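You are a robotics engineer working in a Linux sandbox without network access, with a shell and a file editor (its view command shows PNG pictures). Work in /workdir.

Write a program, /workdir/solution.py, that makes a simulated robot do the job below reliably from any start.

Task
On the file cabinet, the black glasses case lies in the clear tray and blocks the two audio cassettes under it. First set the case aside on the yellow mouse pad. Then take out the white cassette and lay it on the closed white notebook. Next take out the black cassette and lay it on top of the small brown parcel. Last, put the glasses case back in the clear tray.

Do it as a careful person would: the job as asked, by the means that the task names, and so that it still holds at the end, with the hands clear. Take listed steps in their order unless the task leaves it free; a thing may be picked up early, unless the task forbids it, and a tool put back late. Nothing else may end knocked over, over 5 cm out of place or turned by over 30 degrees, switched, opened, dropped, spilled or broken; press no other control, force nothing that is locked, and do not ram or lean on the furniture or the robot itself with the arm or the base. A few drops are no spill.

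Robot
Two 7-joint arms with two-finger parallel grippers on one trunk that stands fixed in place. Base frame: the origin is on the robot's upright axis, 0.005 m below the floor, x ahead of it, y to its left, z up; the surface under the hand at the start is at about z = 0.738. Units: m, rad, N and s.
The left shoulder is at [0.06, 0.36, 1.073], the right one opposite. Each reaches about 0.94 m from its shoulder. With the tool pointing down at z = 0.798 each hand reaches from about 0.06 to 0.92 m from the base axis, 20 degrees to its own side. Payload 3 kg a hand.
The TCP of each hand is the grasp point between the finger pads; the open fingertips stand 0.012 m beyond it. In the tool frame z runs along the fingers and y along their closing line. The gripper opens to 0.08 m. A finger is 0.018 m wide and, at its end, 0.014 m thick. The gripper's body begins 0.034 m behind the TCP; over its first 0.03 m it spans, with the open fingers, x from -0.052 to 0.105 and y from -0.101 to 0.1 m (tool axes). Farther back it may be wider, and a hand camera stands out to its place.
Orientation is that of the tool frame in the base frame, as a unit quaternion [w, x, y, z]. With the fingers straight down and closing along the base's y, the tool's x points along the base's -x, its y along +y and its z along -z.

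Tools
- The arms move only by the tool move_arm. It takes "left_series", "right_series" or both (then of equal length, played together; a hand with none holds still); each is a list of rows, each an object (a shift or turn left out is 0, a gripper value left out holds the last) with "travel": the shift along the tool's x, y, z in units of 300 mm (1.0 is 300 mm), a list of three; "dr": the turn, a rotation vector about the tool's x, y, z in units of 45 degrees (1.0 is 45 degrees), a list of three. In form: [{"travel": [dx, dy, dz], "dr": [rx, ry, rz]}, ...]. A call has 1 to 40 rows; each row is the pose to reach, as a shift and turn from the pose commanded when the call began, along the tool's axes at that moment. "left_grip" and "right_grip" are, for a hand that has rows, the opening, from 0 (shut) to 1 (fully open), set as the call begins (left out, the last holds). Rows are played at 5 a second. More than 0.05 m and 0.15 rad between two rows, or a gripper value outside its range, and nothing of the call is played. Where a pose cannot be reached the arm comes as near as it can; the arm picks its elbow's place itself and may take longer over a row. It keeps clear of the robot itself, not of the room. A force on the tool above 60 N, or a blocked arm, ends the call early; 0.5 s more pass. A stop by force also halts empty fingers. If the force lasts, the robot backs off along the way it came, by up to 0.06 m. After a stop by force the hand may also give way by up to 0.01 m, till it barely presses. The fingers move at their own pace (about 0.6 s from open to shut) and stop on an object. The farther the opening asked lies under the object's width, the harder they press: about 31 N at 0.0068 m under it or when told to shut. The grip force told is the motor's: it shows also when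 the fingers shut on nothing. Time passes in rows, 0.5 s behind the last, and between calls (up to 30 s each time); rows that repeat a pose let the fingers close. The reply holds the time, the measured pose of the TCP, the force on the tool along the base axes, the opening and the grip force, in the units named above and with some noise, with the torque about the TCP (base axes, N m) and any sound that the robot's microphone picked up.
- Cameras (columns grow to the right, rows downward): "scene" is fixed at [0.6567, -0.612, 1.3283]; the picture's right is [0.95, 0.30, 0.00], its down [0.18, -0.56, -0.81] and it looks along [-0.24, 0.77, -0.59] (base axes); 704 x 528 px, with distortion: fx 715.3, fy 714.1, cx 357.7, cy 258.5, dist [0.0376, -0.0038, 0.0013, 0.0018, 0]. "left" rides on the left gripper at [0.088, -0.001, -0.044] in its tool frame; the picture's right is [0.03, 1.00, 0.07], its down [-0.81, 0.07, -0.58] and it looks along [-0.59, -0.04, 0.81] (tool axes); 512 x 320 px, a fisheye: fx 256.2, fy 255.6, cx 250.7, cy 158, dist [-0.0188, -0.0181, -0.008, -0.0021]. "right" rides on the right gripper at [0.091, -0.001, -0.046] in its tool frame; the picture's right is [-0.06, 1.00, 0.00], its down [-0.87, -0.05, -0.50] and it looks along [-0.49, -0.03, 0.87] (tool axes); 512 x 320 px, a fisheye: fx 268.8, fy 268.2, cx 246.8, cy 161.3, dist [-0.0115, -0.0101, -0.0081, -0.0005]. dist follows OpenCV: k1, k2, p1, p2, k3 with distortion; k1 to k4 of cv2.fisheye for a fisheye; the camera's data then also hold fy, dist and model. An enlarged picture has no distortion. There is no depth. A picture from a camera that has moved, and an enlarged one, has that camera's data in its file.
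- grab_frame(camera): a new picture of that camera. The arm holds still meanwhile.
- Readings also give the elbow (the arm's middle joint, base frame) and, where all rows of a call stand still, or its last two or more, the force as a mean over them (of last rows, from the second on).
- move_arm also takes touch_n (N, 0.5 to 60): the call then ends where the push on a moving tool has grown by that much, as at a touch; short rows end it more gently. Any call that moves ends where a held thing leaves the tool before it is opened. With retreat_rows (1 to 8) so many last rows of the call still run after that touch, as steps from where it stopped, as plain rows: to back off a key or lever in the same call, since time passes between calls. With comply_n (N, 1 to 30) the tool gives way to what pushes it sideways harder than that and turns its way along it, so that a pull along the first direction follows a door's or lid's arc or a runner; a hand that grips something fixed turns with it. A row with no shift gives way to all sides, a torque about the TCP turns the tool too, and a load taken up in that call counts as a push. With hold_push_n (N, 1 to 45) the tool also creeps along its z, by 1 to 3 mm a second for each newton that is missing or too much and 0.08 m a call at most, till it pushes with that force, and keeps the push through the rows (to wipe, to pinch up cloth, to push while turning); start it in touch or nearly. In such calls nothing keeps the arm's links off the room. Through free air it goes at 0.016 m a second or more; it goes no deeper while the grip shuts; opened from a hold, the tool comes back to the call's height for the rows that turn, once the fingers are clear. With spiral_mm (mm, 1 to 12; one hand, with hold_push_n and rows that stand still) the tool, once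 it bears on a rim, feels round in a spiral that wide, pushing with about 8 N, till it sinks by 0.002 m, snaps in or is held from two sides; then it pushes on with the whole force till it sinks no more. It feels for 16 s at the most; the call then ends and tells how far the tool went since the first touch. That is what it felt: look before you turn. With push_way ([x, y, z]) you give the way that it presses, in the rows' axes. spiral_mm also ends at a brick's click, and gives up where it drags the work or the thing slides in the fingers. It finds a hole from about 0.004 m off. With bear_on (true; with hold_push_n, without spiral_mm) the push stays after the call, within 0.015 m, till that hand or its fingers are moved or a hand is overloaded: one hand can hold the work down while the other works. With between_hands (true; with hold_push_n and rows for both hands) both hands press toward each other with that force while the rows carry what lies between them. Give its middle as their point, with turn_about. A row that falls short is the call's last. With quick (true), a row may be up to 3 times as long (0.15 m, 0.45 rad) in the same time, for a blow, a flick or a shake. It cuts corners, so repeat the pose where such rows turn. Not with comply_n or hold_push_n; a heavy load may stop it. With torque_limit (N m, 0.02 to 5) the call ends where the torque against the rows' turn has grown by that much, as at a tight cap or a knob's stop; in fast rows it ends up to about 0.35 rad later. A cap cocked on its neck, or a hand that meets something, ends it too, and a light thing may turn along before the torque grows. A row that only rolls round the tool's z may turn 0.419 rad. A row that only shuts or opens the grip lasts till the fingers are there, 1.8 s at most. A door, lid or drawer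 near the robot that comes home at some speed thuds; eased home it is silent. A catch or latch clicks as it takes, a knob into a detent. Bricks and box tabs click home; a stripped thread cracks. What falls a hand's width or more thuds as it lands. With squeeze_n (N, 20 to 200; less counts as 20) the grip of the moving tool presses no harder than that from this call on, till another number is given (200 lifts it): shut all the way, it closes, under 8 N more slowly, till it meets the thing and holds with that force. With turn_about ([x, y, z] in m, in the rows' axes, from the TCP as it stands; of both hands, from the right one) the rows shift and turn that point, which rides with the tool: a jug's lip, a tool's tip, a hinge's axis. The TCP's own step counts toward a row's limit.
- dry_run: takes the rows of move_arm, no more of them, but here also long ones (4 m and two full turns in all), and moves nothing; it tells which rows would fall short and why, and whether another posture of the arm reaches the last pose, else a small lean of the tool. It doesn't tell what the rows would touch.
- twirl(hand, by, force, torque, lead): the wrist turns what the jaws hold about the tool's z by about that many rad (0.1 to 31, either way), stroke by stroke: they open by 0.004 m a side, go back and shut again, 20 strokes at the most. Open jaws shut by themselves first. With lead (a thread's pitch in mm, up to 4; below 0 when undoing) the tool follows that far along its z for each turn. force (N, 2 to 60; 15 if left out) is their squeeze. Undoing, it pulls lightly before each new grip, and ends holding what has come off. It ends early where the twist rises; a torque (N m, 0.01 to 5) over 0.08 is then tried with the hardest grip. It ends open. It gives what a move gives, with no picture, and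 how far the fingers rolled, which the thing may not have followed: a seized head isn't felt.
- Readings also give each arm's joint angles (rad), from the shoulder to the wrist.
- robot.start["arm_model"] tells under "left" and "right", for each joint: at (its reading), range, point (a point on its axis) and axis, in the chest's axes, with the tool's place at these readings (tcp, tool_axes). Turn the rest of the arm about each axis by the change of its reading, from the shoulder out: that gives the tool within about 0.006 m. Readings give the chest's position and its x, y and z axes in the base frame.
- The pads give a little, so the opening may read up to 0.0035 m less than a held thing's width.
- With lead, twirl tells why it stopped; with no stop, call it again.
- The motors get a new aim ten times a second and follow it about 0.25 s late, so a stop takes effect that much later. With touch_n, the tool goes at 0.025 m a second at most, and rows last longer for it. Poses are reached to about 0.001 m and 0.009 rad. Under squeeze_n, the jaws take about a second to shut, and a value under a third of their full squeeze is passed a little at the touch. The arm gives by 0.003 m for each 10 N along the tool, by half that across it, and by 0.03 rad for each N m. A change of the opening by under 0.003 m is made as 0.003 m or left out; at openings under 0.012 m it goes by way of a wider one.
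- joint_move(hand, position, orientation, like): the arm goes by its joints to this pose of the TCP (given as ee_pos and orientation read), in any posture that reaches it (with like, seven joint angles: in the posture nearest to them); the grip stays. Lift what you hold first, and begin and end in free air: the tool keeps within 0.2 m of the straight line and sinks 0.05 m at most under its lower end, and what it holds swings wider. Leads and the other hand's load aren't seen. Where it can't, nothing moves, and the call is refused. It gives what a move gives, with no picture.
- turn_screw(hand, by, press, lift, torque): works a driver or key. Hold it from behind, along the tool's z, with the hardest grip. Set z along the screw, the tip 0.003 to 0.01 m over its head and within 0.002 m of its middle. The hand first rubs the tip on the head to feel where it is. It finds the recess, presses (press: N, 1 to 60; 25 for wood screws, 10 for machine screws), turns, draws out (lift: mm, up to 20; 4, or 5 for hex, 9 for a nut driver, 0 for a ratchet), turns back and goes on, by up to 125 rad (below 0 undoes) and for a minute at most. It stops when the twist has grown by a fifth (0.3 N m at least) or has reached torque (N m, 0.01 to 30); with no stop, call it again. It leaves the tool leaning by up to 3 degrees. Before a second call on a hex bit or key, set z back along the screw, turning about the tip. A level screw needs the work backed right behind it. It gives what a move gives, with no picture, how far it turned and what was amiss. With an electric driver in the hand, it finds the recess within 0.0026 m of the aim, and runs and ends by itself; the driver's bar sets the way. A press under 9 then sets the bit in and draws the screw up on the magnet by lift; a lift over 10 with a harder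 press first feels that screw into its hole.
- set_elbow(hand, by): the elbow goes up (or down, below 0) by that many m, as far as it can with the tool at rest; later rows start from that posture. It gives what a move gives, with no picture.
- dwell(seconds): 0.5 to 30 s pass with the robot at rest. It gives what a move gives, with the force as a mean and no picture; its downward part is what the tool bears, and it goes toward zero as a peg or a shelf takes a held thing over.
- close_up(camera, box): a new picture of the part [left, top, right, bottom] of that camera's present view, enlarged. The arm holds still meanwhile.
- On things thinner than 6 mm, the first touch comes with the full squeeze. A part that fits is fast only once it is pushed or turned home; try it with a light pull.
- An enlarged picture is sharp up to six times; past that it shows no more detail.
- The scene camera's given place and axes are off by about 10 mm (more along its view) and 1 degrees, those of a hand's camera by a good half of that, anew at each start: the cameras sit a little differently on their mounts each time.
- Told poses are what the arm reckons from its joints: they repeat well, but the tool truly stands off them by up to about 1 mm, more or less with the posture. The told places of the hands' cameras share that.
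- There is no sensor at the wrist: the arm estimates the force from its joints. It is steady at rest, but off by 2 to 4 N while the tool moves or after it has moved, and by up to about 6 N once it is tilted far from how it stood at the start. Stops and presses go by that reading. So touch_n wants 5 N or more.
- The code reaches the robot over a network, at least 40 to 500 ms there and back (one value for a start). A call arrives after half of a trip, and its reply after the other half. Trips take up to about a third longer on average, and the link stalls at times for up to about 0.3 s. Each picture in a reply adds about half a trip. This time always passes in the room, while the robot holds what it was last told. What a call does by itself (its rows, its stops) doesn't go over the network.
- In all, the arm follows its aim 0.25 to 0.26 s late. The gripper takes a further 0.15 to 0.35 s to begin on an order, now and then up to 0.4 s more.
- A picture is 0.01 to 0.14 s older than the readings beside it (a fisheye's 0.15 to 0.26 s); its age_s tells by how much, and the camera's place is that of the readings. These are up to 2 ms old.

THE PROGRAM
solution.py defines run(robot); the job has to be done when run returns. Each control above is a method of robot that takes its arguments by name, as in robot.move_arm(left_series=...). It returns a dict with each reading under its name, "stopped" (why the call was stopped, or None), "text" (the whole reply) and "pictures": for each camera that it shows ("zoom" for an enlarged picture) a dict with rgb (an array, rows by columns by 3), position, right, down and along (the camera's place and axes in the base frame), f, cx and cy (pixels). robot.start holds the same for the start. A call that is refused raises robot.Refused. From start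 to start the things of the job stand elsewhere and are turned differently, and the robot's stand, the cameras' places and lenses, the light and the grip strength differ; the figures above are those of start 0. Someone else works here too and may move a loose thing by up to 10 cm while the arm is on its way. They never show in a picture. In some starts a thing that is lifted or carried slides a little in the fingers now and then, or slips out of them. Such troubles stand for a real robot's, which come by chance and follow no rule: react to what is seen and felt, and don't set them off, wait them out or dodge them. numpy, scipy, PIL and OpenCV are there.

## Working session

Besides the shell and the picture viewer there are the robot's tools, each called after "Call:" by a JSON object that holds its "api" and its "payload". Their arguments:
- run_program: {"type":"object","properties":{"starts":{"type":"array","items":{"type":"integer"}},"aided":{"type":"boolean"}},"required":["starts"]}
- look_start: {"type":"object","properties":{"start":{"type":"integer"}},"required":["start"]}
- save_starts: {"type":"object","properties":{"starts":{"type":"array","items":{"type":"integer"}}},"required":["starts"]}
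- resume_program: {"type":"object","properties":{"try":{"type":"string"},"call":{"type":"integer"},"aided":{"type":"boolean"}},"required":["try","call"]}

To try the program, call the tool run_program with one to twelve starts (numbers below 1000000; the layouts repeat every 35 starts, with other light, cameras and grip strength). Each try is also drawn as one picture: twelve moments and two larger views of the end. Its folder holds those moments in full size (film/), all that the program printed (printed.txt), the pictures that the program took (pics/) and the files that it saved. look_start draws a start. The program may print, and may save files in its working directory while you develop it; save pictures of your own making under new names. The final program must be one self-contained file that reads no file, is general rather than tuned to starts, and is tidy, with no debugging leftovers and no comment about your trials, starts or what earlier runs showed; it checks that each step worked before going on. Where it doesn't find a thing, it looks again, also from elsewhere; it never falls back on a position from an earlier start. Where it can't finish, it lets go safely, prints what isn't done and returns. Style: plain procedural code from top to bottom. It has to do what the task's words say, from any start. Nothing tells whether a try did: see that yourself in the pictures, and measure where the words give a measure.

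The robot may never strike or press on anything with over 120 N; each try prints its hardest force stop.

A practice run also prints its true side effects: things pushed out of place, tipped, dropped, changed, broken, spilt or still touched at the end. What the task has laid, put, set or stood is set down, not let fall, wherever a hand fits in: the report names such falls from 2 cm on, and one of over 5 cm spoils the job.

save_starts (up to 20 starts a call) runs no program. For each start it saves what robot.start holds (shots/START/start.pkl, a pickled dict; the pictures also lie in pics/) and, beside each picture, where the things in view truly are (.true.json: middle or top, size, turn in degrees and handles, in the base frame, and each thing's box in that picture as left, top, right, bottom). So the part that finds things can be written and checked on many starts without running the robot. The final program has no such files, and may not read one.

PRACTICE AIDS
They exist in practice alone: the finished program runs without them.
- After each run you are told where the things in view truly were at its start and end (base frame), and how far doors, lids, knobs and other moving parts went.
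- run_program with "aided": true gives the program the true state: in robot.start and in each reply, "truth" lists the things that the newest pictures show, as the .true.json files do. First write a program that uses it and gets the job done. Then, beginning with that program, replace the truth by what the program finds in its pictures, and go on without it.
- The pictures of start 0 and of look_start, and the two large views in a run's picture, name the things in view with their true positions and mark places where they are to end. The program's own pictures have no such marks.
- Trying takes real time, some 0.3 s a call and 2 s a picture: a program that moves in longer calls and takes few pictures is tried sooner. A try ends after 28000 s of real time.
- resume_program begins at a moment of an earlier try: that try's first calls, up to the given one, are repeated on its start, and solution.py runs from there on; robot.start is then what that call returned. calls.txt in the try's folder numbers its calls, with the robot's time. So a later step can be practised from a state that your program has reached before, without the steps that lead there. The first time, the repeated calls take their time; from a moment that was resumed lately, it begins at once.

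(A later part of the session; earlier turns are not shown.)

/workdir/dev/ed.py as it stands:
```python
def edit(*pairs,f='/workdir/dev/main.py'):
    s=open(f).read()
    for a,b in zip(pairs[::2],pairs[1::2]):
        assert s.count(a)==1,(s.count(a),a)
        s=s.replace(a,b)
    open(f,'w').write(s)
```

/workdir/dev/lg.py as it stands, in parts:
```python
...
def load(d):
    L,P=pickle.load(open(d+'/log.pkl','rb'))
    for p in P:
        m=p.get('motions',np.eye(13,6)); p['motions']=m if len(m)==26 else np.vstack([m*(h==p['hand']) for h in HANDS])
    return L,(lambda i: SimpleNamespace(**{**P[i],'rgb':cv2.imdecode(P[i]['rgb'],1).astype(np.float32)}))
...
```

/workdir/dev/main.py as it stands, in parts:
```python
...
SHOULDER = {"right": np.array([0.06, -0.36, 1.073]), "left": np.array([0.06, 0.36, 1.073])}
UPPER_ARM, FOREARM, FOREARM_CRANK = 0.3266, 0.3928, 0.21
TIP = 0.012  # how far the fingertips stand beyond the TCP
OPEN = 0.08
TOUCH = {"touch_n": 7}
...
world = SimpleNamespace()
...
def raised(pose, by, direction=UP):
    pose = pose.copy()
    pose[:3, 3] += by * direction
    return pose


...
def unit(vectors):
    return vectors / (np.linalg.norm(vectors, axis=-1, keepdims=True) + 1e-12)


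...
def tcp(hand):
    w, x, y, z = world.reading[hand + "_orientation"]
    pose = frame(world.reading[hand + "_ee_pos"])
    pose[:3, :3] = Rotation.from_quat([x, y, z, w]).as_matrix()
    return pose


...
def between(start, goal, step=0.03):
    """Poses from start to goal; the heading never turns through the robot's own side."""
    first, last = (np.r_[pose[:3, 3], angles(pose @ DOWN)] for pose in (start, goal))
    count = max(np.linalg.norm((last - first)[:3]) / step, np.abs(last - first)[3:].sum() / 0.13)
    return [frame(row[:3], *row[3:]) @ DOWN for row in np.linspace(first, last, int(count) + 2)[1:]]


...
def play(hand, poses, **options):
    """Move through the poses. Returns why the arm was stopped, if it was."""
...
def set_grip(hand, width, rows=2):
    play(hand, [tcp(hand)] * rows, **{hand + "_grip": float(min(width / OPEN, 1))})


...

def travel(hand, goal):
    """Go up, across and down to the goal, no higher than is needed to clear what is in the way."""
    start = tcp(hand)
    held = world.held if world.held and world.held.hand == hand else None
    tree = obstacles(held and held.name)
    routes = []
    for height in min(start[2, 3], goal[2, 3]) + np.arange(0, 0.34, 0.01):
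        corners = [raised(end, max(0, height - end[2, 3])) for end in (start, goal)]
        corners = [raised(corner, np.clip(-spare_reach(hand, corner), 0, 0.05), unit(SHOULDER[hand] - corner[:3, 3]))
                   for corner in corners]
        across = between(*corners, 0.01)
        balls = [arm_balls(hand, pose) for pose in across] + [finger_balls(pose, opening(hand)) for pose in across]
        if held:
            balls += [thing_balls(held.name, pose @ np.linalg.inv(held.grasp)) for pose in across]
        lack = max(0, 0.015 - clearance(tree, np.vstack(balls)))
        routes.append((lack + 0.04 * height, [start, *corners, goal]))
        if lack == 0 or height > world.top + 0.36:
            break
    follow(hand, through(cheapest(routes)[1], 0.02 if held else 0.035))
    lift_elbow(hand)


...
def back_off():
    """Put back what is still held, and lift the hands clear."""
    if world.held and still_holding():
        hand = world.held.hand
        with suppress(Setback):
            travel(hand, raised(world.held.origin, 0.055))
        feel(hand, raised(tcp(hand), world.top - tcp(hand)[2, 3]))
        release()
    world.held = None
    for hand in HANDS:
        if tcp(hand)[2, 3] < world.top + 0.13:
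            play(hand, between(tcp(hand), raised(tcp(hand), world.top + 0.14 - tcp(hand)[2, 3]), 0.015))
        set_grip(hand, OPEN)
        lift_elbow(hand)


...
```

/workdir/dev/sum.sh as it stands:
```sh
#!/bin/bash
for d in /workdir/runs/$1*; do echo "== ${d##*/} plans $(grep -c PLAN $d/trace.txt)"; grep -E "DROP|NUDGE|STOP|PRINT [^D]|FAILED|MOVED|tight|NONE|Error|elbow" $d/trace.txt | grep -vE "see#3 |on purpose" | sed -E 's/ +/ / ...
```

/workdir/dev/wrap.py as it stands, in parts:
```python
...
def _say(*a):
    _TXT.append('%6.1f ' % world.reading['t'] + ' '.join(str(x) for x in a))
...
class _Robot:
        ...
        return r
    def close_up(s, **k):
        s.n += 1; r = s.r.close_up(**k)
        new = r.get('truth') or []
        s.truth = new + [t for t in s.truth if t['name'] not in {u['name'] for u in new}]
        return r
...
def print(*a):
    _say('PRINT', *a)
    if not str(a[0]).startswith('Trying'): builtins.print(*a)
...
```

Call:
{"api": "run_program", "payload": {"starts": [177,178,182,183,184,185,186,187,188,189,190,192], "aided": true}}

```text
start 177: the program ran to its end; ended at 586 s after 321 calls; force stops 0; side effects: none; picture: runs/045_start177/film.png
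truly, at the start (base frame, m): glasses case middle [0.804, -0.095, 0.778], turned -137.0 degrees; mouse pad middle [0.557, -0.095, 0.732], turned -47.0 degrees; audio cassette middle [0.804, -0.095, 0.754], turned -137.0 degrees; notebook middle [0.644, 0.063, 0.736], turned -155.0 degrees; audio cassette middle [0.804, -0.095, 0.743], turned -137.0 degrees; small parcel middle [0.756, 0.176, 0.76], turned -59.0 degrees; clear tray middle [0.802, -0.098, 0.753], turned -47.0 degrees; writing pad middle [0.777, -0.139, 0.732], turned -47.0 degrees; lid middle [0.987, 0.091, 0.983], turned -37.0 degrees; bleach bottle middle [0.987, 0.091, 0.862], turned -37.0 degrees
truly, at the end (base frame, m): glasses case middle [0.806, -0.102, 0.756], turned -137.0 degrees; mouse pad middle [0.557, -0.095, 0.732], turned -47.0 degrees; audio cassette middle [0.64, 0.062, 0.748], turned -155.0 degrees; notebook middle [0.644, 0.063, 0.736], turned -155.0 degrees; audio cassette middle [0.756, 0.175, 0.796], turned 121.0 degrees; small parcel middle [0.756, 0.176, 0.76], turned -59.0 degrees; clear tray middle [0.802, -0.097, 0.753], turned -47.0 degrees; fabric bundle middle [0.405, 0.738, 1.133], turned -45.0 degrees; fabric bundle middle [0.404, 0.738, 1.113], turned -47.0 degrees
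Done: the cassettes lie on the notebook and the parcel, and the glasses case is back in the tray.

start 178: the program ran to its end; ended at 529 s after 346 calls; force stops 0; side effects: none; picture: runs/045_start178/film.png
truly, at the start (base frame, m): glasses case middle [0.826, -0.072, 0.782], turned -137.0 degrees; mouse pad middle [0.479, -0.029, 0.733], turned -88.0 degrees; audio cassette middle [0.826, -0.071, 0.756], turned -137.0 degrees; notebook middle [0.668, 0.078, 0.737], turned -145.0 degrees; audio cassette middle [0.826, -0.071, 0.745], turned -137.0 degrees; small parcel middle [0.812, 0.17, 0.761], turned -166.0 degrees; clear tray middle [0.827, -0.07, 0.756], turned -47.0 degrees; succulent middle [0.61, -0.257, 0.784], turned -167.0 degrees; supplement bottle middle [0.764, 0.304, 0.778], turned -63.0 degrees; writing pad middle [0.799, -0.115, 0.733], turned -47.0 degrees
truly, at the end (base frame, m): glasses case middle [0.83, -0.074, 0.76], turned -137.0 degrees; mouse pad middle [0.479, -0.029, 0.733], turned -88.0 degrees; audio cassette middle [0.665, 0.077, 0.749], turned -145.0 degrees; notebook middle [0.668, 0.078, 0.737], turned -145.0 degrees; audio cassette middle [0.812, 0.17, 0.797], turned 164.0 degrees; small parcel middle [0.812, 0.17, 0.761], turned -166.0 degrees; clear tray middle [0.823, -0.065, 0.756], turned -47.0 degrees; fabric bundle middle [0.356, 0.693, 1.154], turned -49.0 degrees; fabric bundle middle [0.355, 0.695, 1.134], turned -45.0 degrees; fabric bundle middle [0.355, 0.695, 1.114], turned -47.0 degrees
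Done: the cassettes lie on the notebook and the parcel, and the glasses case is back in the tray.

start 182: the program ran to its end; ended at 442 s after 295 calls; force stops 0; side effects: none; picture: runs/045_start182/film.png
truly, at the start (base frame, m): glasses case middle [0.754, -0.061, 0.777], turned -131.0 degrees; mouse pad middle [0.508, -0.086, 0.731], turned -41.0 degrees; audio cassette middle [0.754, -0.061, 0.753], turned -131.0 degrees; notebook middle [0.556, 0.066, 0.736], turned -135.0 degrees; audio cassette middle [0.754, -0.061, 0.742], turned -131.0 degrees; small parcel middle [0.659, 0.2, 0.759], turned -60.0 degrees; clear tray middle [0.753, -0.064, 0.752], turned -41.0 degrees; supplement bottle middle [0.701, 0.359, 0.782], turned 174.0 degrees; writing pad middle [0.732, -0.107, 0.731], turned -41.0 degrees
truly, at the end (base frame, m): glasses case middle [0.756, -0.069, 0.755], turned -132.0 degrees; mouse pad middle [0.508, -0.086, 0.731], turned -41.0 degrees; audio cassette middle [0.554, 0.065, 0.747], turned 136.0 degrees; notebook middle [0.556, 0.066, 0.736], turned -135.0 degrees; audio cassette middle [0.659, 0.2, 0.795], turned -150.0 degrees; small parcel middle [0.659, 0.2, 0.759], turned -60.0 degrees; clear tray middle [0.754, -0.063, 0.752], turned -41.0 degrees; fabric bundle middle [0.268, 0.723, 1.152], turned -43.0 degrees; fabric bundle middle [0.268, 0.725, 1.132], turned -39.0 degrees; fabric bundle middle [0.267, 0.725, 1.112], turned -41.0 degrees
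Done: the cassettes lie on the notebook and the parcel, and the glasses case is back in the tray.

start 183: the program ran to its end; ended at 511 s after 324 calls; force stops 0; side effects: none; picture: runs/045_start183/film.png
truly, at the start (base frame, m): glasses case middle [0.772, -0.089, 0.776], turned -135.0 degrees; mouse pad middle [0.524, -0.098, 0.729], turned -45.0 degrees; audio cassette middle [0.772, -0.089, 0.751], turned -135.0 degrees; notebook middle [0.603, 0.046, 0.733], turned -132.0 degrees; audio cassette middle [0.772, -0.089, 0.74], turned -135.0 degrees; small parcel middle [0.715, 0.182, 0.757], turned -33.0 degrees; clear tray middle [0.771, -0.09, 0.751], turned -45.0 degrees; writing pad middle [0.746, -0.134, 0.729], turned -45.0 degrees
truly, at the end (base frame, m): glasses case middle [0.772, -0.092, 0.754], turned -135.0 degrees; mouse pad middle [0.524, -0.098, 0.729], turned -45.0 degrees; audio cassette middle [0.6, 0.045, 0.745], turned 137.0 degrees; notebook middle [0.603, 0.046, 0.733], turned -132.0 degrees; audio cassette middle [0.715, 0.182, 0.793], turned 147.0 degrees; small parcel middle [0.715, 0.182, 0.757], turned -33.0 degrees; clear tray middle [0.771, -0.09, 0.751], turned -45.0 degrees; fabric bundle middle [0.342, 0.726, 1.15], turned -47.0 degrees; fabric bundle middle [0.342, 0.728, 1.13], turned -43.0 degrees; fabric bundle middle [0.341, 0.728, 1.11], turned -45.0 degrees
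Done: the cassettes lie on the notebook and the parcel, and the glasses case is back in the tray.

start 184: the program ran to its end; ended at 419 s after 293 calls; force stops 0; side effects: none; picture: runs/045_start184/film.png
truly, at the start (base frame, m): glasses case middle [0.755, -0.026, 0.778], turned -137.0 degrees; mouse pad middle [0.507, -0.024, 0.729], turned -47.0 degrees; audio cassette middle [0.755, -0.026, 0.753], turned -137.0 degrees; notebook middle [0.576, 0.127, 0.734], turned -125.0 degrees; audio cassette middle [0.755, -0.026, 0.742], turned -137.0 degrees; small parcel middle [0.799, 0.196, 0.758], turned 0.0 degrees; clear tray middle [0.756, -0.025, 0.752], turned -47.0 degrees; supplement bottle middle [0.633, 0.305, 0.781], turned 92.0 degrees; supplement bottle middle [0.713, 0.373, 0.775], turned 110.0 degrees; writing pad middle [0.727, -0.07, 0.73], turned -47.0 degrees
truly, at the end (base frame, m): glasses case middle [0.757, -0.025, 0.757], turned -138.0 degrees; mouse pad middle [0.507, -0.024, 0.729], turned -47.0 degrees; audio cassette middle [0.573, 0.126, 0.746], turned 145.0 degrees; notebook middle [0.576, 0.127, 0.734], turned -125.0 degrees; audio cassette middle [0.799, 0.196, 0.793], turned -180.0 degrees; small parcel middle [0.8, 0.196, 0.758], turned 0.0 degrees; clear tray middle [0.756, -0.025, 0.752], turned -47.0 degrees; fabric bundle middle [0.313, 0.763, 1.151], turned -49.0 degrees; fabric bundle middle [0.313, 0.765, 1.131], turned -46.0 degrees; fabric bundle middle [0.312, 0.765, 1.111], turned -47.0 degrees
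Done: the cassettes lie on the notebook and the parcel, and the glasses case is back in the tray.

start 185: the program ran to its end; ended at 616 s after 319 calls; force stops 0; side effects: none; picture: runs/045_start185/film.png
truly, at the start (base frame, m): glasses case middle [0.816, -0.184, 0.781], turned -140.0 degrees; mouse pad middle [0.569, -0.167, 0.733], turned -50.0 degrees; audio cassette middle [0.816, -0.184, 0.756], turned -140.0 degrees; notebook middle [0.65, -0.028, 0.738], turned -143.0 degrees; audio cassette middle [0.816, -0.184, 0.745], turned -140.0 degrees; small parcel middle [0.788, 0.101, 0.762], turned -60.0 degrees; clear tray middle [0.815, -0.184, 0.756], turned -50.0 degrees; writing pad middle [0.785, -0.225, 0.734], turned -50.0 degrees
truly, at the end (base frame, m): glasses case middle [0.819, -0.191, 0.759], turned -140.0 degrees; mouse pad middle [0.569, -0.167, 0.733], turned -50.0 degrees; audio cassette middle [0.646, -0.03, 0.75], turned 126.0 degrees; notebook middle [0.65, -0.028, 0.738], turned -143.0 degrees; audio cassette middle [0.788, 0.1, 0.797], turned 119.0 degrees; small parcel middle [0.788, 0.101, 0.762], turned -60.0 degrees; clear tray middle [0.815, -0.184, 0.756], turned -50.0 degrees
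Done: the cassettes lie on the notebook and the parcel, and the glasses case is back in the tray.

start 186: the program ran to its end; ended at 491 s after 289 calls; force stops 0; side effects: none; picture: runs/045_start186/film.png
truly, at the start (base frame, m): glasses case middle [0.762, -0.078, 0.786], turned -129.0 degrees; mouse pad middle [0.516, -0.112, 0.739], turned -39.0 degrees; audio cassette middle [0.762, -0.078, 0.761], turned -129.0 degrees; notebook middle [0.623, 0.012, 0.743], turned 148.0 degrees; audio cassette middle [0.762, -0.078, 0.75], turned -129.0 degrees; small parcel middle [0.63, 0.252, 0.767], turned 44.0 degrees; clear tray middle [0.761, -0.079, 0.761], turned -39.0 degrees; supplement bottle middle [0.768, 0.184, 0.784], turned 98.0 degrees; supplement bottle middle [0.847, 0.303, 0.79], turned -84.0 degrees; writing pad middle [0.741, -0.125, 0.739], turned -39.0 degrees
truly, at the end (base frame, m): glasses case middle [0.767, -0.085, 0.764], turned -129.0 degrees; mouse pad middle [0.516, -0.112, 0.739], turned -39.0 degrees; audio cassette middle [0.62, 0.015, 0.755], turned -122.0 degrees; notebook middle [0.623, 0.012, 0.743], turned 148.0 degrees; audio cassette middle [0.63, 0.252, 0.803], turned -136.0 degrees; small parcel middle [0.63, 0.252, 0.767], turned 44.0 degrees; clear tray middle [0.761, -0.079, 0.761], turned -39.0 degrees; fabric bundle middle [0.268, 0.711, 1.16], turned -41.0 degrees; fabric bundle middle [0.267, 0.713, 1.14], turned -37.0 degrees; fabric bundle middle [0.267, 0.713, 1.12], turned -39.0 degrees
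Done: the cassettes lie on the notebook and the parcel, and the glasses case is back in the tray.

start 187: the program ran to its end; ended at 504 s after 343 calls; force stops 0; side effects: none; picture: runs/045_start187/film.png
truly, at the start (base frame, m): glasses case middle [0.788, -0.056, 0.783], turned -130.0 degrees; mouse pad middle [0.542, -0.086, 0.737], turned -40.0 degrees; audio cassette middle [0.788, -0.056, 0.759], turned -130.0 degrees; notebook middle [0.604, 0.083, 0.742], turned -121.0 degrees; audio cassette middle [0.788, -0.056, 0.748], turned -130.0 degrees; small parcel middle [0.702, 0.216, 0.765], turned -41.0 degrees; clear tray middle [0.786, -0.059, 0.758], turned -40.0 degrees; writing pad middle [0.766, -0.103, 0.737], turned -40.0 degrees
truly, at the end (base frame, m): glasses case middle [0.786, -0.061, 0.762], turned -131.0 degrees; mouse pad middle [0.542, -0.086, 0.737], turned -40.0 degrees; audio cassette middle [0.602, 0.082, 0.753], turned 149.0 degrees; notebook middle [0.605, 0.084, 0.742], turned -121.0 degrees; audio cassette middle [0.703, 0.216, 0.801], turned 139.0 degrees; small parcel middle [0.702, 0.216, 0.765], turned -41.0 degrees; clear tray middle [0.783, -0.056, 0.758], turned -39.0 degrees; fabric bundle middle [0.287, 0.718, 1.158], turned -41.0 degrees; fabric bundle middle [0.287, 0.72, 1.138], turned -38.0 degrees; fabric bundle middle [0.287, 0.72, 1.118], turned -40.0 degrees
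Done: the cassettes lie on the notebook and the parcel, and the glasses case is back in the tray.

start 188: the program ran to its end; ended at 423 s after 318 calls; force stops 0; side effects: none; picture: runs/045_start188/film.png
truly, at the start (base frame, m): glasses case middle [0.795, -0.114, 0.785], turned -137.0 degrees; mouse pad middle [0.547, -0.113, 0.737], turned -47.0 degrees; audio cassette middle [0.795, -0.114, 0.76], turned -137.0 degrees; notebook middle [0.633, 0.041, 0.742], turned -150.0 degrees; audio cassette middle [0.795, -0.114, 0.749], turned -137.0 degrees; small parcel middle [0.742, 0.177, 0.766], turned -47.0 degrees; clear tray middle [0.795, -0.114, 0.759], turned -47.0 degrees; writing pad middle [0.767, -0.158, 0.738], turned -47.0 degrees
truly, at the end (base frame, m): glasses case middle [0.799, -0.12, 0.763], turned -136.0 degrees; mouse pad middle [0.547, -0.113, 0.737], turned -47.0 degrees; audio cassette middle [0.631, 0.041, 0.754], turned -59.0 degrees; notebook middle [0.633, 0.041, 0.742], turned -150.0 degrees; audio cassette middle [0.743, 0.177, 0.801], turned -47.0 degrees; small parcel middle [0.743, 0.177, 0.766], turned -47.0 degrees; clear tray middle [0.795, -0.114, 0.759], turned -47.0 degrees; fabric bundle middle [0.397, 0.718, 1.159], turned -49.0 degrees; fabric bundle middle [0.397, 0.72, 1.139], turned -45.0 degrees; fabric bundle middle [0.397, 0.72, 1.119], turned -47.0 degrees
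Done: the cassettes lie on the notebook and the parcel, and the glasses case is back in the tray.

start 189: the program ran to its end; ended at 382 s after 288 calls; force stops 0; side effects: none; picture: runs/045_start189/film.png
truly, at the start (base frame, m): glasses case middle [0.763, 0.015, 0.773], turned -129.0 degrees; mouse pad middle [0.518, -0.018, 0.726], turned -39.0 degrees; audio cassette middle [0.763, 0.015, 0.749], turned -129.0 degrees; notebook middle [0.562, 0.143, 0.731], turned -123.0 degrees; audio cassette middle [0.763, 0.015, 0.738], turned -129.0 degrees; small parcel middle [0.678, 0.274, 0.755], turned -55.0 degrees; clear tray middle [0.762, 0.013, 0.748], turned -39.0 degrees; writing pad middle [0.742, -0.032, 0.727], turned -39.0 degrees
truly, at the end (base frame, m): glasses case middle [0.767, 0.008, 0.751], turned -129.0 degrees; mouse pad middle [0.518, -0.018, 0.726], turned -39.0 degrees; audio cassette middle [0.562, 0.14, 0.743], turned 147.0 degrees; notebook middle [0.562, 0.143, 0.731], turned -123.0 degrees; audio cassette middle [0.679, 0.274, 0.79], turned 125.0 degrees; small parcel middle [0.678, 0.274, 0.755], turned -55.0 degrees; clear tray middle [0.764, 0.012, 0.748], turned -39.0 degrees
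Done: the cassettes lie on the notebook and the parcel, and the glasses case is back in the tray.

start 190: the program ran to its end; ended at 407 s after 290 calls; force stops 0; side effects: none; picture: runs/045_start190/film.png
truly, at the start (base frame, m): glasses case middle [0.752, -0.175, 0.787], turned -140.0 degrees; mouse pad middle [0.505, -0.163, 0.74], turned -50.0 degrees; audio cassette middle [0.752, -0.175, 0.763], turned -140.0 degrees; notebook middle [0.593, -0.014, 0.745], turned -134.0 degrees; audio cassette middle [0.752, -0.175, 0.752], turned -140.0 degrees; small parcel middle [0.72, 0.112, 0.768], turned -52.0 degrees; clear tray middle [0.751, -0.177, 0.762], turned -50.0 degrees; paperback middle [0.935, 0.058, 0.822], turned -91.0 degrees; writing pad middle [0.723, -0.218, 0.74], turned -50.0 degrees
truly, at the end (base frame, m): glasses case middle [0.754, -0.183, 0.765], turned -140.0 degrees; mouse pad middle [0.505, -0.163, 0.74], turned -50.0 degrees; audio cassette middle [0.591, -0.016, 0.757], turned 136.0 degrees; notebook middle [0.594, -0.013, 0.745], turned -134.0 degrees; audio cassette middle [0.721, 0.112, 0.804], turned -142.0 degrees; small parcel middle [0.72, 0.112, 0.768], turned -52.0 degrees; clear tray middle [0.751, -0.177, 0.762], turned -50.0 degrees; fabric bundle middle [0.393, 0.674, 1.161], turned -51.0 degrees; fabric bundle middle [0.393, 0.676, 1.141], turned -48.0 degrees; fabric bundle middle [0.393, 0.676, 1.121], turned -50.0 degrees
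Done: the cassettes lie on the notebook and the parcel, and the glasses case is back in the tray.

start 192: the program ran to its end; ended at 393 s after 292 calls; force stops 0; side effects: none; picture: runs/045_start192/film.png
truly, at the start (base frame, m): glasses case middle [0.654, -0.181, 0.787], turned -175.0 degrees; mouse pad middle [0.46, -0.028, 0.74], turned -85.0 degrees; audio cassette middle [0.654, -0.181, 0.763], turned -175.0 degrees; notebook middle [0.618, 0.042, 0.745], turned -178.0 degrees; audio cassette middle [0.654, -0.181, 0.752], turned -175.0 degrees; small parcel middle [0.773, 0.082, 0.769], turned -86.0 degrees; clear tray middle [0.652, -0.182, 0.762], turned -85.0 degrees; writing pad middle [0.606, -0.199, 0.741], turned -85.0 degrees; supplement bottle middle [0.938, 0.081, 0.786], turned 103.0 degrees
truly, at the end (base frame, m): glasses case middle [0.652, -0.19, 0.765], turned -175.0 degrees; mouse pad middle [0.46, -0.028, 0.74], turned -85.0 degrees; audio cassette middle [0.615, 0.043, 0.756], turned -88.0 degrees; notebook middle [0.618, 0.043, 0.745], turned -178.0 degrees; audio cassette middle [0.777, 0.083, 0.804], turned 94.0 degrees; small parcel middle [0.773, 0.082, 0.769], turned -86.0 degrees; clear tray middle [0.652, -0.182, 0.762], turned -85.0 degrees
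Done: the cassettes lie on the notebook and the parcel, and the glasses case is back in the tray.
```

```bash
cd /workdir/dev; cp main.py main_v12.py; ./sum.sh 045 8 | cut -c1-110; grep -h cpu ../runs/045*/trace.txt | tr '\n' ' '
```

```text
== 045_start177 plans 5
== 045_start178 plans 6
 369.6 STOP call 234  11 (left hand): the held thing left the tool; the comma []
 372.7  black cassette again:  11 (left hand): the held thing left the tool; the commanded pose is now the mea
 380.0 see#52 black 0.98 (0.7057 0.1277 0.7777 | -164.7 22.2 0.5) MOVED 0.093 ERR [0 0 0] yaw 0 tilt 22
== 045_start182 plans 4
 65.7 elbow [-0.202, -0.023, 0.52] None
== 045_start183 plans 5
 338.1 see#43 white FAILED (0.6001 0.0441 0.7446 | 137.4 -0.0 0.1) ERR [0 0 0] yaw 0 tilt 0
== 045_start184 plans 4
== 045_start185 plans 5
 403.8 see#43 white FAILED (0.6462 -0.0297 0.7504 | 125.9 -0.4 0.0) ERR [0 0 0] yaw -0 tilt 0
== 045_start186 plans 4
== 045_start187 plans 6
 234.4 STOP call 151  17 (right hand): the held thing left the tool; the comm []
 238.6  white cassette again:  17 (right hand): the held thing left the tool; the commanded pose is now the me
 244.8 see#30 white 0.99 (0.6222 0.0659 0.7506 | 156.6 -0.0 0.0) MOVED 0.055 ERR [-2 1 -2] yaw 1 tilt 0
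 348.6 see#50 white FAILED (0.6006 0.0810 0.7532 | 149.2 -0.3 0.2) ERR [0 0 0] yaw 0 tilt 0
== 045_start188 plans 5
 284.2 see#43 white FAILED (0.6304 0.0406 0.7540 | -59.3 0.1 -0.0) ERR [ 0 -1 0] yaw -0 tilt 0
== 045_start189 plans 4
== 045_start190 plans 4
 59.7 elbow [-0.206, 0.243, 0.555] None
 63.3 elbow [-0.398, -0.108, 0.534] None
== 045_start192 plans 4
 585.4 cpu 61.911267862  528.6 cpu 65.827688955  442.3 cpu 58.165430295  510.4 cpu 63.71047949  419.2 cpu 60.160255327  615.8 cpu 66.622122253  491.1 cpu 60.699349846  504.3 cpu 68.823532502  422.7 cpu 66.125825602  382.1 cpu 58.941916342  407.1 cpu 57.289639662  393.3 cpu 58.002951368 
```

```bash
cd /workdir/dev; python3 - <<'E'
from ed import edit
edit('''    hover = 0.052 if target == "tray" else 0.03
''','''    hover = 0.052 if target in ("tray", "white") else 0.03  # over the tray's rim, and not hiding a small target
''')
E
awk 'length>120' main.py; python3 -m pyflakes main.py 2>&1 | head; cat drop.py; (cat main.py wrap.py drop.py; echo SEED=5) > ../solution.py
```

```text
python3.13: No module named pyflakes
# ======== practice harness: lets things fall on purpose
_DROPS = {('case', 'pad'): 1, ('white', 'notebook'): 1, ('black', 'parcel'): 2, ('case', 'tray'): 1}
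_D = SimpleNamespace(rng=None)
@_wrap('transfer')
def _(o, name, place):
    if _D.rng is None: _D.rng = np.random.default_rng(int(abs(world.robot.start['right_ee_pos'][0]) * 1e4) + SEED)
    _D.step, _D.first = (name, place), world.things[name].pose.copy(); return o(name, place)
@_wrap('put_down')
def _(o):
    h = world.held
    if _DROPS[_D.step] > 0:
        _DROPS[_D.step] -= 1
        a, b = _D.first[:3, 3], surface(_D.step[1])[:3, 3]; way = (b - a) * [1, 1, 0]; tree = obstacles(h.name)
        for k in range(30):
            at = a + _D.rng.uniform(*{'pad': (0.1, 0.5), 'notebook': (0.1, 0.5), 'parcel': (0.6, 0.8) if _DROPS[_D.step] else (0.1, 0.5), 'tray': (0.5, 0.95)}[_D.step[1]]) * way
            at[2] = world.top + world.things[h.name].size[2] / 2 + {'case': 0.06, 'white': 0.069, 'black': 0.085}[h.name]
            G = frame(at, _D.rng.uniform(-0.5, 0.5)) @ frame(-world.things[h.name].pose[:3, 3]) @ tcp(h.hand)
            G = G if k or _D.rng.uniform() < 0.6 else frame(at - world.things[h.name].pose[:3, 3]) @ tcp(h.hand)
            G = frame(at, angles(G @ np.linalg.inv(h.grasp))[0]) @ h.grasp
            if pose_cost(h.hand, G, tree) < 1: break
        else: return o()
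        d = unit(way) * 0.02; travel(h.hand, frame(-d) @ G); world.held = None
        play(h.hand, [G, frame(d) @ G], **{h.hand + '_grip': 1.0}); world.things[h.name].pose = G @ np.linalg.inv(h.grasp)
        _say('DROP', h.name, 'call', _R.n); raise Setback('dropped on purpose')
    return o()
```

Call:
{"api": "run_program", "payload": {"starts": [210,212,213,217,218,222,225,228], "aided": true}}

```text
start 210: the program ran to its end; ended at 1050 s after 573 calls; force stops 0; side effects: none; picture: runs/046_start210/film.png
truly, at the start (base frame, m): glasses case middle [0.698, -0.035, 0.787], turned -133.0 degrees; mouse pad middle [0.451, -0.049, 0.74], turned -43.0 degrees; audio cassette middle [0.698, -0.035, 0.763], turned -133.0 degrees; notebook middle [0.522, 0.121, 0.745], turned -124.0 degrees; audio cassette middle [0.698, -0.035, 0.752], turned -133.0 degrees; small parcel middle [0.638, 0.243, 0.768], turned -50.0 degrees; clear tray middle [0.698, -0.036, 0.762], turned -43.0 degrees; writing pad middle [0.673, -0.08, 0.74], turned -43.0 degrees; supplement bottle middle [0.752, 0.328, 0.791], turned -123.0 degrees; supplement bottle middle [0.86, 0.217, 0.791], turned 170.0 degrees
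truly, at the end (base frame, m): glasses case middle [0.72, -0.051, 0.765], turned -131.0 degrees; mouse pad middle [0.449, -0.053, 0.74], turned -50.0 degrees; audio cassette middle [0.521, 0.119, 0.757], turned 145.0 degrees; notebook middle [0.522, 0.121, 0.745], turned -124.0 degrees; audio cassette middle [0.64, 0.241, 0.804], turned 144.0 degrees; small parcel middle [0.64, 0.242, 0.768], turned -50.0 degrees; clear tray middle [0.716, -0.045, 0.762], turned -41.0 degrees
Done: the cassettes lie on the notebook and the parcel, and the glasses case is back in the tray.

start 212: the program ran to its end; ended at 662 s after 439 calls; force stops 0; side effects: none; picture: runs/046_start212/film.png
truly, at the start (base frame, m): glasses case middle [0.804, -0.096, 0.778], turned -137.0 degrees; mouse pad middle [0.557, -0.095, 0.732], turned -47.0 degrees; audio cassette middle [0.804, -0.096, 0.754], turned -137.0 degrees; notebook middle [0.644, 0.063, 0.736], turned -155.0 degrees; audio cassette middle [0.804, -0.096, 0.743], turned -137.0 degrees; small parcel middle [0.756, 0.176, 0.76], turned -59.0 degrees; clear tray middle [0.802, -0.098, 0.753], turned -47.0 degrees; writing pad middle [0.777, -0.139, 0.732], turned -47.0 degrees; lid middle [0.987, 0.09, 0.983], turned -37.0 degrees
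truly, at the end (base frame, m): glasses case middle [0.812, -0.108, 0.756], turned -141.0 degrees; mouse pad middle [0.557, -0.095, 0.732], turned -47.0 degrees; audio cassette middle [0.615, 0.078, 0.748], turned 115.0 degrees; notebook middle [0.619, 0.08, 0.736], turned -155.0 degrees; audio cassette middle [0.757, 0.175, 0.796], turned -59.0 degrees; small parcel middle [0.756, 0.175, 0.76], turned -59.0 degrees; clear tray middle [0.809, -0.103, 0.753], turned -51.0 degrees; fabric bundle middle [0.405, 0.736, 1.153], turned -49.0 degrees; fabric bundle middle [0.405, 0.738, 1.133], turned -45.0 degrees; fabric bundle middle [0.404, 0.737, 1.113], turned -47.0 degrees
Done: the cassettes lie on the notebook and the parcel, and the glasses case is back in the tray.

start 213: the program ran to its end; ended at 1620 s after 929 calls; force stops 0; side effects: none; picture: runs/046_start213/film.png
truly, at the start (base frame, m): glasses case middle [0.826, -0.072, 0.782], turned -137.0 degrees; mouse pad middle [0.479, -0.029, 0.733], turned -88.0 degrees; audio cassette middle [0.826, -0.072, 0.756], turned -137.0 degrees; notebook middle [0.668, 0.078, 0.737], turned -145.0 degrees; audio cassette middle [0.826, -0.072, 0.745], turned -137.0 degrees; small parcel middle [0.812, 0.17, 0.761], turned -166.0 degrees; clear tray middle [0.827, -0.071, 0.756], turned -47.0 degrees; succulent middle [0.61, -0.257, 0.784], turned -167.0 degrees; writing pad middle [0.799, -0.115, 0.733], turned -47.0 degrees; supplement bottle middle [0.764, 0.304, 0.778], turned -63.0 degrees
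truly, at the end (base frame, m): glasses case middle [0.851, -0.088, 0.76], turned -143.0 degrees; mouse pad middle [0.477, -0.03, 0.733], turned -88.0 degrees; audio cassette middle [0.665, 0.079, 0.749], turned 124.0 degrees; notebook middle [0.668, 0.082, 0.737], turned -145.0 degrees; audio cassette middle [0.849, 0.144, 0.797], turned -166.0 degrees; small parcel middle [0.849, 0.143, 0.761], turned -166.0 degrees; clear tray middle [0.848, -0.085, 0.756], turned -50.0 degrees; fabric bundle middle [0.356, 0.693, 1.154], turned -49.0 degrees; fabric bundle middle [0.355, 0.695, 1.134], turned -45.0 degrees; fabric bundle middle [0.355, 0.695, 1.114], turned -47.0 degrees
Beginning the step again: the white cassette could not be brought to the notebook
Done: the cassettes lie on the notebook and the parcel, and the glasses case is back in the tray.

start 217: the program ran to its end; ended at 774 s after 492 calls; force stops 0; side effects: none; picture: runs/046_start217/film.png
truly, at the start (base frame, m): glasses case middle [0.754, -0.06, 0.777], turned -131.0 degrees; mouse pad middle [0.508, -0.086, 0.731], turned -41.0 degrees; audio cassette middle [0.755, -0.06, 0.753], turned -131.0 degrees; notebook middle [0.556, 0.066, 0.736], turned -135.0 degrees; audio cassette middle [0.755, -0.06, 0.742], turned -131.0 degrees; small parcel middle [0.659, 0.201, 0.759], turned -60.0 degrees; clear tray middle [0.753, -0.064, 0.752], turned -41.0 degrees; supplement bottle middle [0.701, 0.359, 0.782], turned 174.0 degrees; writing pad middle [0.732, -0.107, 0.731], turned -41.0 degrees
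truly, at the end (base frame, m): glasses case middle [0.755, -0.076, 0.755], turned -129.0 degrees; mouse pad middle [0.508, -0.086, 0.731], turned -41.0 degrees; audio cassette middle [0.542, 0.073, 0.747], turned 137.0 degrees; notebook middle [0.543, 0.076, 0.736], turned -133.0 degrees; audio cassette middle [0.659, 0.2, 0.795], turned 120.0 degrees; small parcel middle [0.659, 0.201, 0.759], turned -60.0 degrees; clear tray middle [0.752, -0.072, 0.752], turned -39.0 degrees; fabric bundle middle [0.268, 0.723, 1.152], turned -43.0 degrees; fabric bundle middle [0.268, 0.725, 1.132], turned -39.0 degrees; fabric bundle middle [0.267, 0.725, 1.112], turned -41.0 degrees
Done: the cassettes lie on the notebook and the parcel, and the glasses case is back in the tray.

start 218: the program ran to its end; ended at 823 s after 460 calls; force stops 0; side effects: none; picture: runs/046_start218/film.png
truly, at the start (base frame, m): glasses case middle [0.772, -0.089, 0.776], turned -135.0 degrees; mouse pad middle [0.524, -0.098, 0.729], turned -45.0 degrees; audio cassette middle [0.772, -0.089, 0.751], turned -135.0 degrees; notebook middle [0.603, 0.046, 0.733], turned -132.0 degrees; audio cassette middle [0.772, -0.089, 0.74], turned -135.0 degrees; small parcel middle [0.715, 0.182, 0.757], turned -33.0 degrees; clear tray middle [0.771, -0.09, 0.751], turned -45.0 degrees; writing pad middle [0.746, -0.134, 0.729], turned -45.0 degrees
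truly, at the end (base frame, m): glasses case middle [0.775, -0.096, 0.754], turned -135.0 degrees; mouse pad middle [0.524, -0.098, 0.729], turned -45.0 degrees; audio cassette middle [0.602, 0.046, 0.745], turned 138.0 degrees; notebook middle [0.604, 0.048, 0.733], turned -132.0 degrees; audio cassette middle [0.715, 0.182, 0.793], turned 147.0 degrees; small parcel middle [0.715, 0.182, 0.757], turned -33.0 degrees; clear tray middle [0.771, -0.091, 0.751], turned -45.0 degrees; fabric bundle middle [0.342, 0.726, 1.15], turned -47.0 degrees; fabric bundle middle [0.342, 0.728, 1.13], turned -43.0 degrees; fabric bundle middle [0.341, 0.728, 1.11], turned -45.0 degrees
Done: the cassettes lie on the notebook and the parcel, and the glasses case is back in the tray.

start 222: the program ran to its end; ended at 598 s after 336 calls; force stops 0; side effects: audio cassette was let fall 3 cm into its place; picture: runs/046_start222/film.png
truly, at the start (base frame, m): glasses case middle [0.788, -0.056, 0.783], turned -130.0 degrees; mouse pad middle [0.542, -0.086, 0.737], turned -40.0 degrees; audio cassette middle [0.788, -0.056, 0.759], turned -130.0 degrees; notebook middle [0.604, 0.083, 0.742], turned -121.0 degrees; audio cassette middle [0.788, -0.056, 0.748], turned -130.0 degrees; small parcel middle [0.702, 0.216, 0.765], turned -41.0 degrees; clear tray middle [0.786, -0.059, 0.758], turned -40.0 degrees; writing pad middle [0.766, -0.103, 0.737], turned -40.0 degrees
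truly, at the end (base frame, m): glasses case middle [0.535, -0.09, 0.757], turned 140.0 degrees; mouse pad middle [0.542, -0.086, 0.737], turned -40.0 degrees; audio cassette middle [0.602, 0.081, 0.753], turned 150.0 degrees; notebook middle [0.604, 0.083, 0.742], turned -121.0 degrees; audio cassette middle [0.769, 0.003, 0.782], turned -124.0 degrees; small parcel middle [0.702, 0.216, 0.765], turned -41.0 degrees; clear tray middle [0.791, -0.06, 0.758], turned -37.0 degrees; writing pad middle [0.766, -0.103, 0.737], turned -40.0 degrees; file cabinet top drawer top [0.728, 0.084, 0.735], turned -130.0 degrees
Beginning the step again: the left arm fell short
Stopped: the left arm fell short.
Not done: black cassette to the parcel; glasses case to the tray

start 225: the program ran to its end; ended at 684 s after 469 calls; force stops 0; side effects: none; picture: runs/046_start225/film.png
truly, at the start (base frame, m): glasses case middle [0.752, -0.175, 0.787], turned -140.0 degrees; mouse pad middle [0.505, -0.163, 0.74], turned -50.0 degrees; audio cassette middle [0.752, -0.175, 0.763], turned -140.0 degrees; notebook middle [0.593, -0.014, 0.745], turned -134.0 degrees; audio cassette middle [0.752, -0.175, 0.752], turned -140.0 degrees; small parcel middle [0.72, 0.112, 0.768], turned -52.0 degrees; clear tray middle [0.751, -0.177, 0.762], turned -50.0 degrees; writing pad middle [0.723, -0.218, 0.74], turned -50.0 degrees
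truly, at the end (base frame, m): glasses case middle [0.757, -0.186, 0.765], turned -141.0 degrees; mouse pad middle [0.505, -0.163, 0.74], turned -50.0 degrees; audio cassette middle [0.591, -0.015, 0.757], turned 135.0 degrees; notebook middle [0.593, -0.014, 0.745], turned -134.0 degrees; audio cassette middle [0.721, 0.112, 0.804], turned -142.0 degrees; small parcel middle [0.72, 0.112, 0.768], turned -52.0 degrees; clear tray middle [0.755, -0.179, 0.762], turned -50.0 degrees; fabric bundle middle [0.393, 0.674, 1.161], turned -51.0 degrees; fabric bundle middle [0.393, 0.676, 1.141], turned -48.0 degrees; fabric bundle middle [0.393, 0.676, 1.121], turned -50.0 degrees
Done: the cassettes lie on the notebook and the parcel, and the glasses case is back in the tray.

start 228: the program ran to its end; ended at 738 s after 478 calls; force stops 0; side effects: none; picture: runs/046_start228/film.png
truly, at the start (base frame, m): glasses case middle [0.721, -0.012, 0.78], turned -131.0 degrees; mouse pad middle [0.474, -0.035, 0.733], turned -41.0 degrees; audio cassette middle [0.721, -0.012, 0.755], turned -131.0 degrees; notebook middle [0.53, 0.129, 0.738], turned -137.0 degrees; audio cassette middle [0.721, -0.012, 0.744], turned -131.0 degrees; small parcel middle [0.627, 0.255, 0.761], turned -46.0 degrees; clear tray middle [0.72, -0.014, 0.754], turned -41.0 degrees; writing pad middle [0.698, -0.058, 0.733], turned -41.0 degrees; supplement bottle middle [0.795, 0.182, 0.778], turned 104.0 degrees
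truly, at the end (base frame, m): glasses case middle [0.724, -0.018, 0.758], turned -130.0 degrees; mouse pad middle [0.474, -0.035, 0.733], turned -41.0 degrees; audio cassette middle [0.497, 0.147, 0.75], turned -47.0 degrees; notebook middle [0.499, 0.148, 0.738], turned -137.0 degrees; audio cassette middle [0.627, 0.255, 0.797], turned -46.0 degrees; small parcel middle [0.627, 0.255, 0.761], turned -46.0 degrees; clear tray middle [0.72, -0.014, 0.754], turned -40.0 degrees
Done: the cassettes lie on the notebook and the parcel, and the glasses case is back in the tray.
```

```bash
cd /workdir/dev; tail -22 ../runs/046_start222/trace.txt | cut -c1-520; grep -l "STOP short" ../runs/0[34]*/trace.txt; python3 -c "
import pickle,numpy as np
m=pickle.load(open('/workdir/shots/0/start.pkl','rb'))['arm_model']; print(m['left']['range'],m['right']['range'])"
```

```text
 540.7 PRINT Trying the black cassette again: dropped on purpose
 544.5   see#70 black 0.99 (0.7235 0.1434 0.8007 | -123.6 -0.5 0.4) L 0.100 MOVED 0.026 ERR [ 0 -1  0] yaw 0 tilt 0
 552.3   see#71 parcel 0.98 (0.7015 0.2164 0.7656 | -41.3 0.0 0.0) L 0.129  ERR [-1  0  1] yaw -0 tilt 0
 552.3   see#72 pad 0.96 (0.5417 -0.0865 0.7370 | -39.6 0.0 0.0) L 0.186  ERR [ 0 -1  0] yaw 0 tilt 0
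 552.3   see#73 notebook 0.91 (0.6012 0.0817 0.7418 | -30.8 0.0 0.0) L 0.194  ERR [-2 -3  0] yaw 0 tilt 0
 552.3   see#74 tray 0.87 (0.7897 -0.0589 0.7591 | 53.0 0.0 0.0) L 0.187  ERR [0 2 1] yaw 0 tilt 0
 552.3 PLAN#75 black parcel left call 313 (0.0000 0.0000 0.0095 | 180.0 0.0 0.0) cost 0.15 0.02 room 0.047 0.048 finger 0.0038 0.5s
 561.9   see#76 black 0.98 (0.7239 0.1438 0.8001 | -123.5 0.0 0.7) L 0.100  ERR [-1 -1 -1] yaw 1 tilt 0
 573.3   feel [ 0.1 -0.3  0.2] 
 576.5   feel [ 0.1 -0.4 -0.1] 
 578.6   grip 0.0629 of 0.0640 force 47.9 call 322
 578.6   carry height 0.087
 584.1 DROP black call 324
 584.1 PRINT Trying the black cassette again: dropped on purpose
 587.9   see#77 black 0.98 (0.7689 0.0029 0.7815 | -123.5 -0.2 0.6) L 0.100 MOVED 0.045 ERR [ 0  0 -1] yaw 1 tilt 0
 591.0 STOP short 20 (0.7694 0.0043 0.8768 | 55.9 -0.1 0.5) (0.3600 0.3240 1.1700 | -42.6 -14.3 -0.0) [0.461, 1.499, 0.087, 0.101, -0.091, 1.55, 1.445] 't: 591.0\n' '0]]'
 591.0 PRINT Beginning the step again: the left arm fell short
 594.6 STOP short 20 (0.7694 0.0046 0.8770 | 56.0 0.1 1.0) (0.3600 0.3240 1.1700 | -42.6 -14.3 -0.0) [0.457, 1.482, 0.089, 0.129, -0.089, 1.548, 1.445] 't: 594.6\n' '001, 1.0]]'
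 594.6 PRINT Stopped: the left arm fell short.
 594.6 PRINT Not done: black cassette to the parcel; glasses case to the tray
 598.2 STOP short 20 (0.7686 0.0053 0.8781 | 55.4 0.1 1.0) (0.3600 0.3240 1.1700 | -42.6 -14.3 -0.0) [0.459, 1.491, 0.089, 0.113, -0.091, 1.557, 1.435] 't: 598.2\n' '0]]'
 598.2 cpu 65.967739573
../runs/034_start106/trace.txt
../runs/046_start222/trace.txt
[[-2.86234, 2.86234], [-1.72788, 1.72788], [-2.86234, 2.86234], [0.10472, 3.03687], [-2.86234, 2.86234], [-0.57596, 3.12414], [-3.64774, 2.07694]] [[-2.86234, 2.86234], [-1.72788, 1.72788], [-2.86234, 2.86234], [0.10472, 3.03687], [-2.86234, 2.86234], [-0.57596, 3.12414], [-3.64774, 2.07694]]
```

```bash
cd /workdir/dev; grep "STOP short" ../runs/034_start106/trace.txt | head -2 | cut -c1-250; python3 - <<'E'
from ed import edit
edit('''UPPER_ARM, FOREARM, FOREARM_CRANK = 0.3266, 0.3928, 0.21
''','''UPPER_ARM, FOREARM, FOREARM_CRANK = 0.3266, 0.3928, 0.21
STRAIGHT_ELBOW = 0.467  # the elbow's angle at the arm's longest reach
''','''def travel(hand, goal):
    """Go up, across and down to the goal, no higher than is needed to clear what is in the way."""
''','''def lift_clear(hand):
    if tcp(hand)[2, 3] < world.top + 0.13:
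        play(hand, between(tcp(hand), raised(tcp(hand), world.top + 0.14 - tcp(hand)[2, 3]), 0.015))


def unlock_elbow(hand):
    """An elbow that has gone past straight can't draw the hand back, so bend it by the joints."""
    if world.reading[hand + "_joint angles"][3] < STRAIGHT_ELBOW + 0.05:
        lift_clear(hand)
        position, joints = tcp(hand)[:3, 3], np.array(world.reading[hand + "_joint angles"])
        joints[[1, 3, 5]] += (1.1 - joints[3]) * np.array([-0.5, 1, -0.5])
        world.reading = world.robot.joint_move(
            hand=hand, position=(position + 0.03 * unit(SHOULDER[hand] - position)).tolist(),
            orientation=world.reading[hand + "_orientation"], like=joints.tolist())


def travel(hand, goal):
    """Go up, across and down to the goal, no higher than is needed to clear what is in the way."""
    unlock_elbow(hand)
''','''        if tcp(hand)[2, 3] < world.top + 0.13:
            play(hand, between(tcp(hand), raised(tcp(hand), world.top + 0.14 - tcp(hand)[2, 3]), 0.015))
        set_grip(hand, OPEN)
''','''        lift_clear(hand)
        set_grip(hand, OPEN)
''')
edit('''    def close_up(s, **k):''','''    def joint_move(s, **k):
        s.n += 1; _say('STOP joint_move', world.reading[k['hand'] + '_joint angles'], np.round(k['like'], 2)); r = s.r.joint_move(**k); _say('   ->', r[k['hand'] + '_joint angles'], r['stopped'], r['t']); return r
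    def close_up(s, **k):''',f='wrap.py')
E
tail -14 ../runs/046_start222/calls.txt | tr '\n' ';'; (cat main.py wrap.py; echo "RESUME=('046_start222',75)
def experiment():
    world.things['black'].pose = frame([0.7689, 0.0029, 0.7815], np.radians(-123.5))
    transfer('black', 'parcel')") > ../solution.py
```

```text
 511.9 STOP short 3 (0.7432 0.1203 0.8102 | 37.3 -0.7 1.4) (0.7406 0.1228 0.7896 | 37.3 -0.7 -0.4) [0.239, 0.89, 0.133, 1.403, -0.166, 0.874, 1.084] 't: 511.9\n' '9, -0.0002, 1.0]]'
 541.5 STOP short 3 (0.7565 0.1292 0.8103 | 37.3 -0.8 1.6) (0.7529 0.1320 0.7899 | 37.2 -0.7 -0.5) [0.229, 0.923, 0.127, 1.344, -0.164, 0.901, 1.061] 't: 541.5\n' '8, -0.0003, 1.0]]'
323 582.4 s move_arm;324 584.1 s move_arm;325 585.3 s move_arm;326 586.7 s move_arm;327 587.9 s move_arm;328 588.2 s close_up;329 588.6 s close_up;330 591.0 s move_arm;331 592.2 s move_arm;332 593.4 s move_arm;333 594.6 s move_arm;334 595.8 s move_arm;335 597.0 s move_arm;336 598.2 s move_arm;
```

Call:
{"api": "resume_program", "payload": {"try": "046_start222", "call": 329, "aided": true}}

```text
start 222: the program ran to its end; ended at 681 s after 55 calls; force stops 0; side effects: none; picture: runs/047_start222/film.png
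truly, at the start (base frame, m): glasses case middle [0.788, -0.056, 0.783], turned -130.0 degrees; mouse pad middle [0.542, -0.086, 0.737], turned -40.0 degrees; audio cassette middle [0.788, -0.056, 0.759], turned -130.0 degrees; notebook middle [0.604, 0.083, 0.742], turned -121.0 degrees; audio cassette middle [0.788, -0.056, 0.748], turned -130.0 degrees; small parcel middle [0.702, 0.216, 0.765], turned -41.0 degrees; clear tray middle [0.786, -0.059, 0.758], turned -40.0 degrees; writing pad middle [0.766, -0.103, 0.737], turned -40.0 degrees
truly, at the end (base frame, m): glasses case middle [0.535, -0.09, 0.757], turned 140.0 degrees; mouse pad middle [0.542, -0.086, 0.737], turned -40.0 degrees; audio cassette middle [0.602, 0.081, 0.753], turned 150.0 degrees; notebook middle [0.604, 0.083, 0.742], turned -121.0 degrees; audio cassette middle [0.703, 0.216, 0.801], turned 139.0 degrees; small parcel middle [0.702, 0.216, 0.765], turned -41.0 degrees; clear tray middle [0.791, -0.06, 0.758], turned -37.0 degrees; fabric bundle middle [0.287, 0.718, 1.158], turned -41.0 degrees; fabric bundle middle [0.287, 0.72, 1.138], turned -38.0 degrees; fabric bundle middle [0.286, 0.72, 1.118], turned -40.0 degrees
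```

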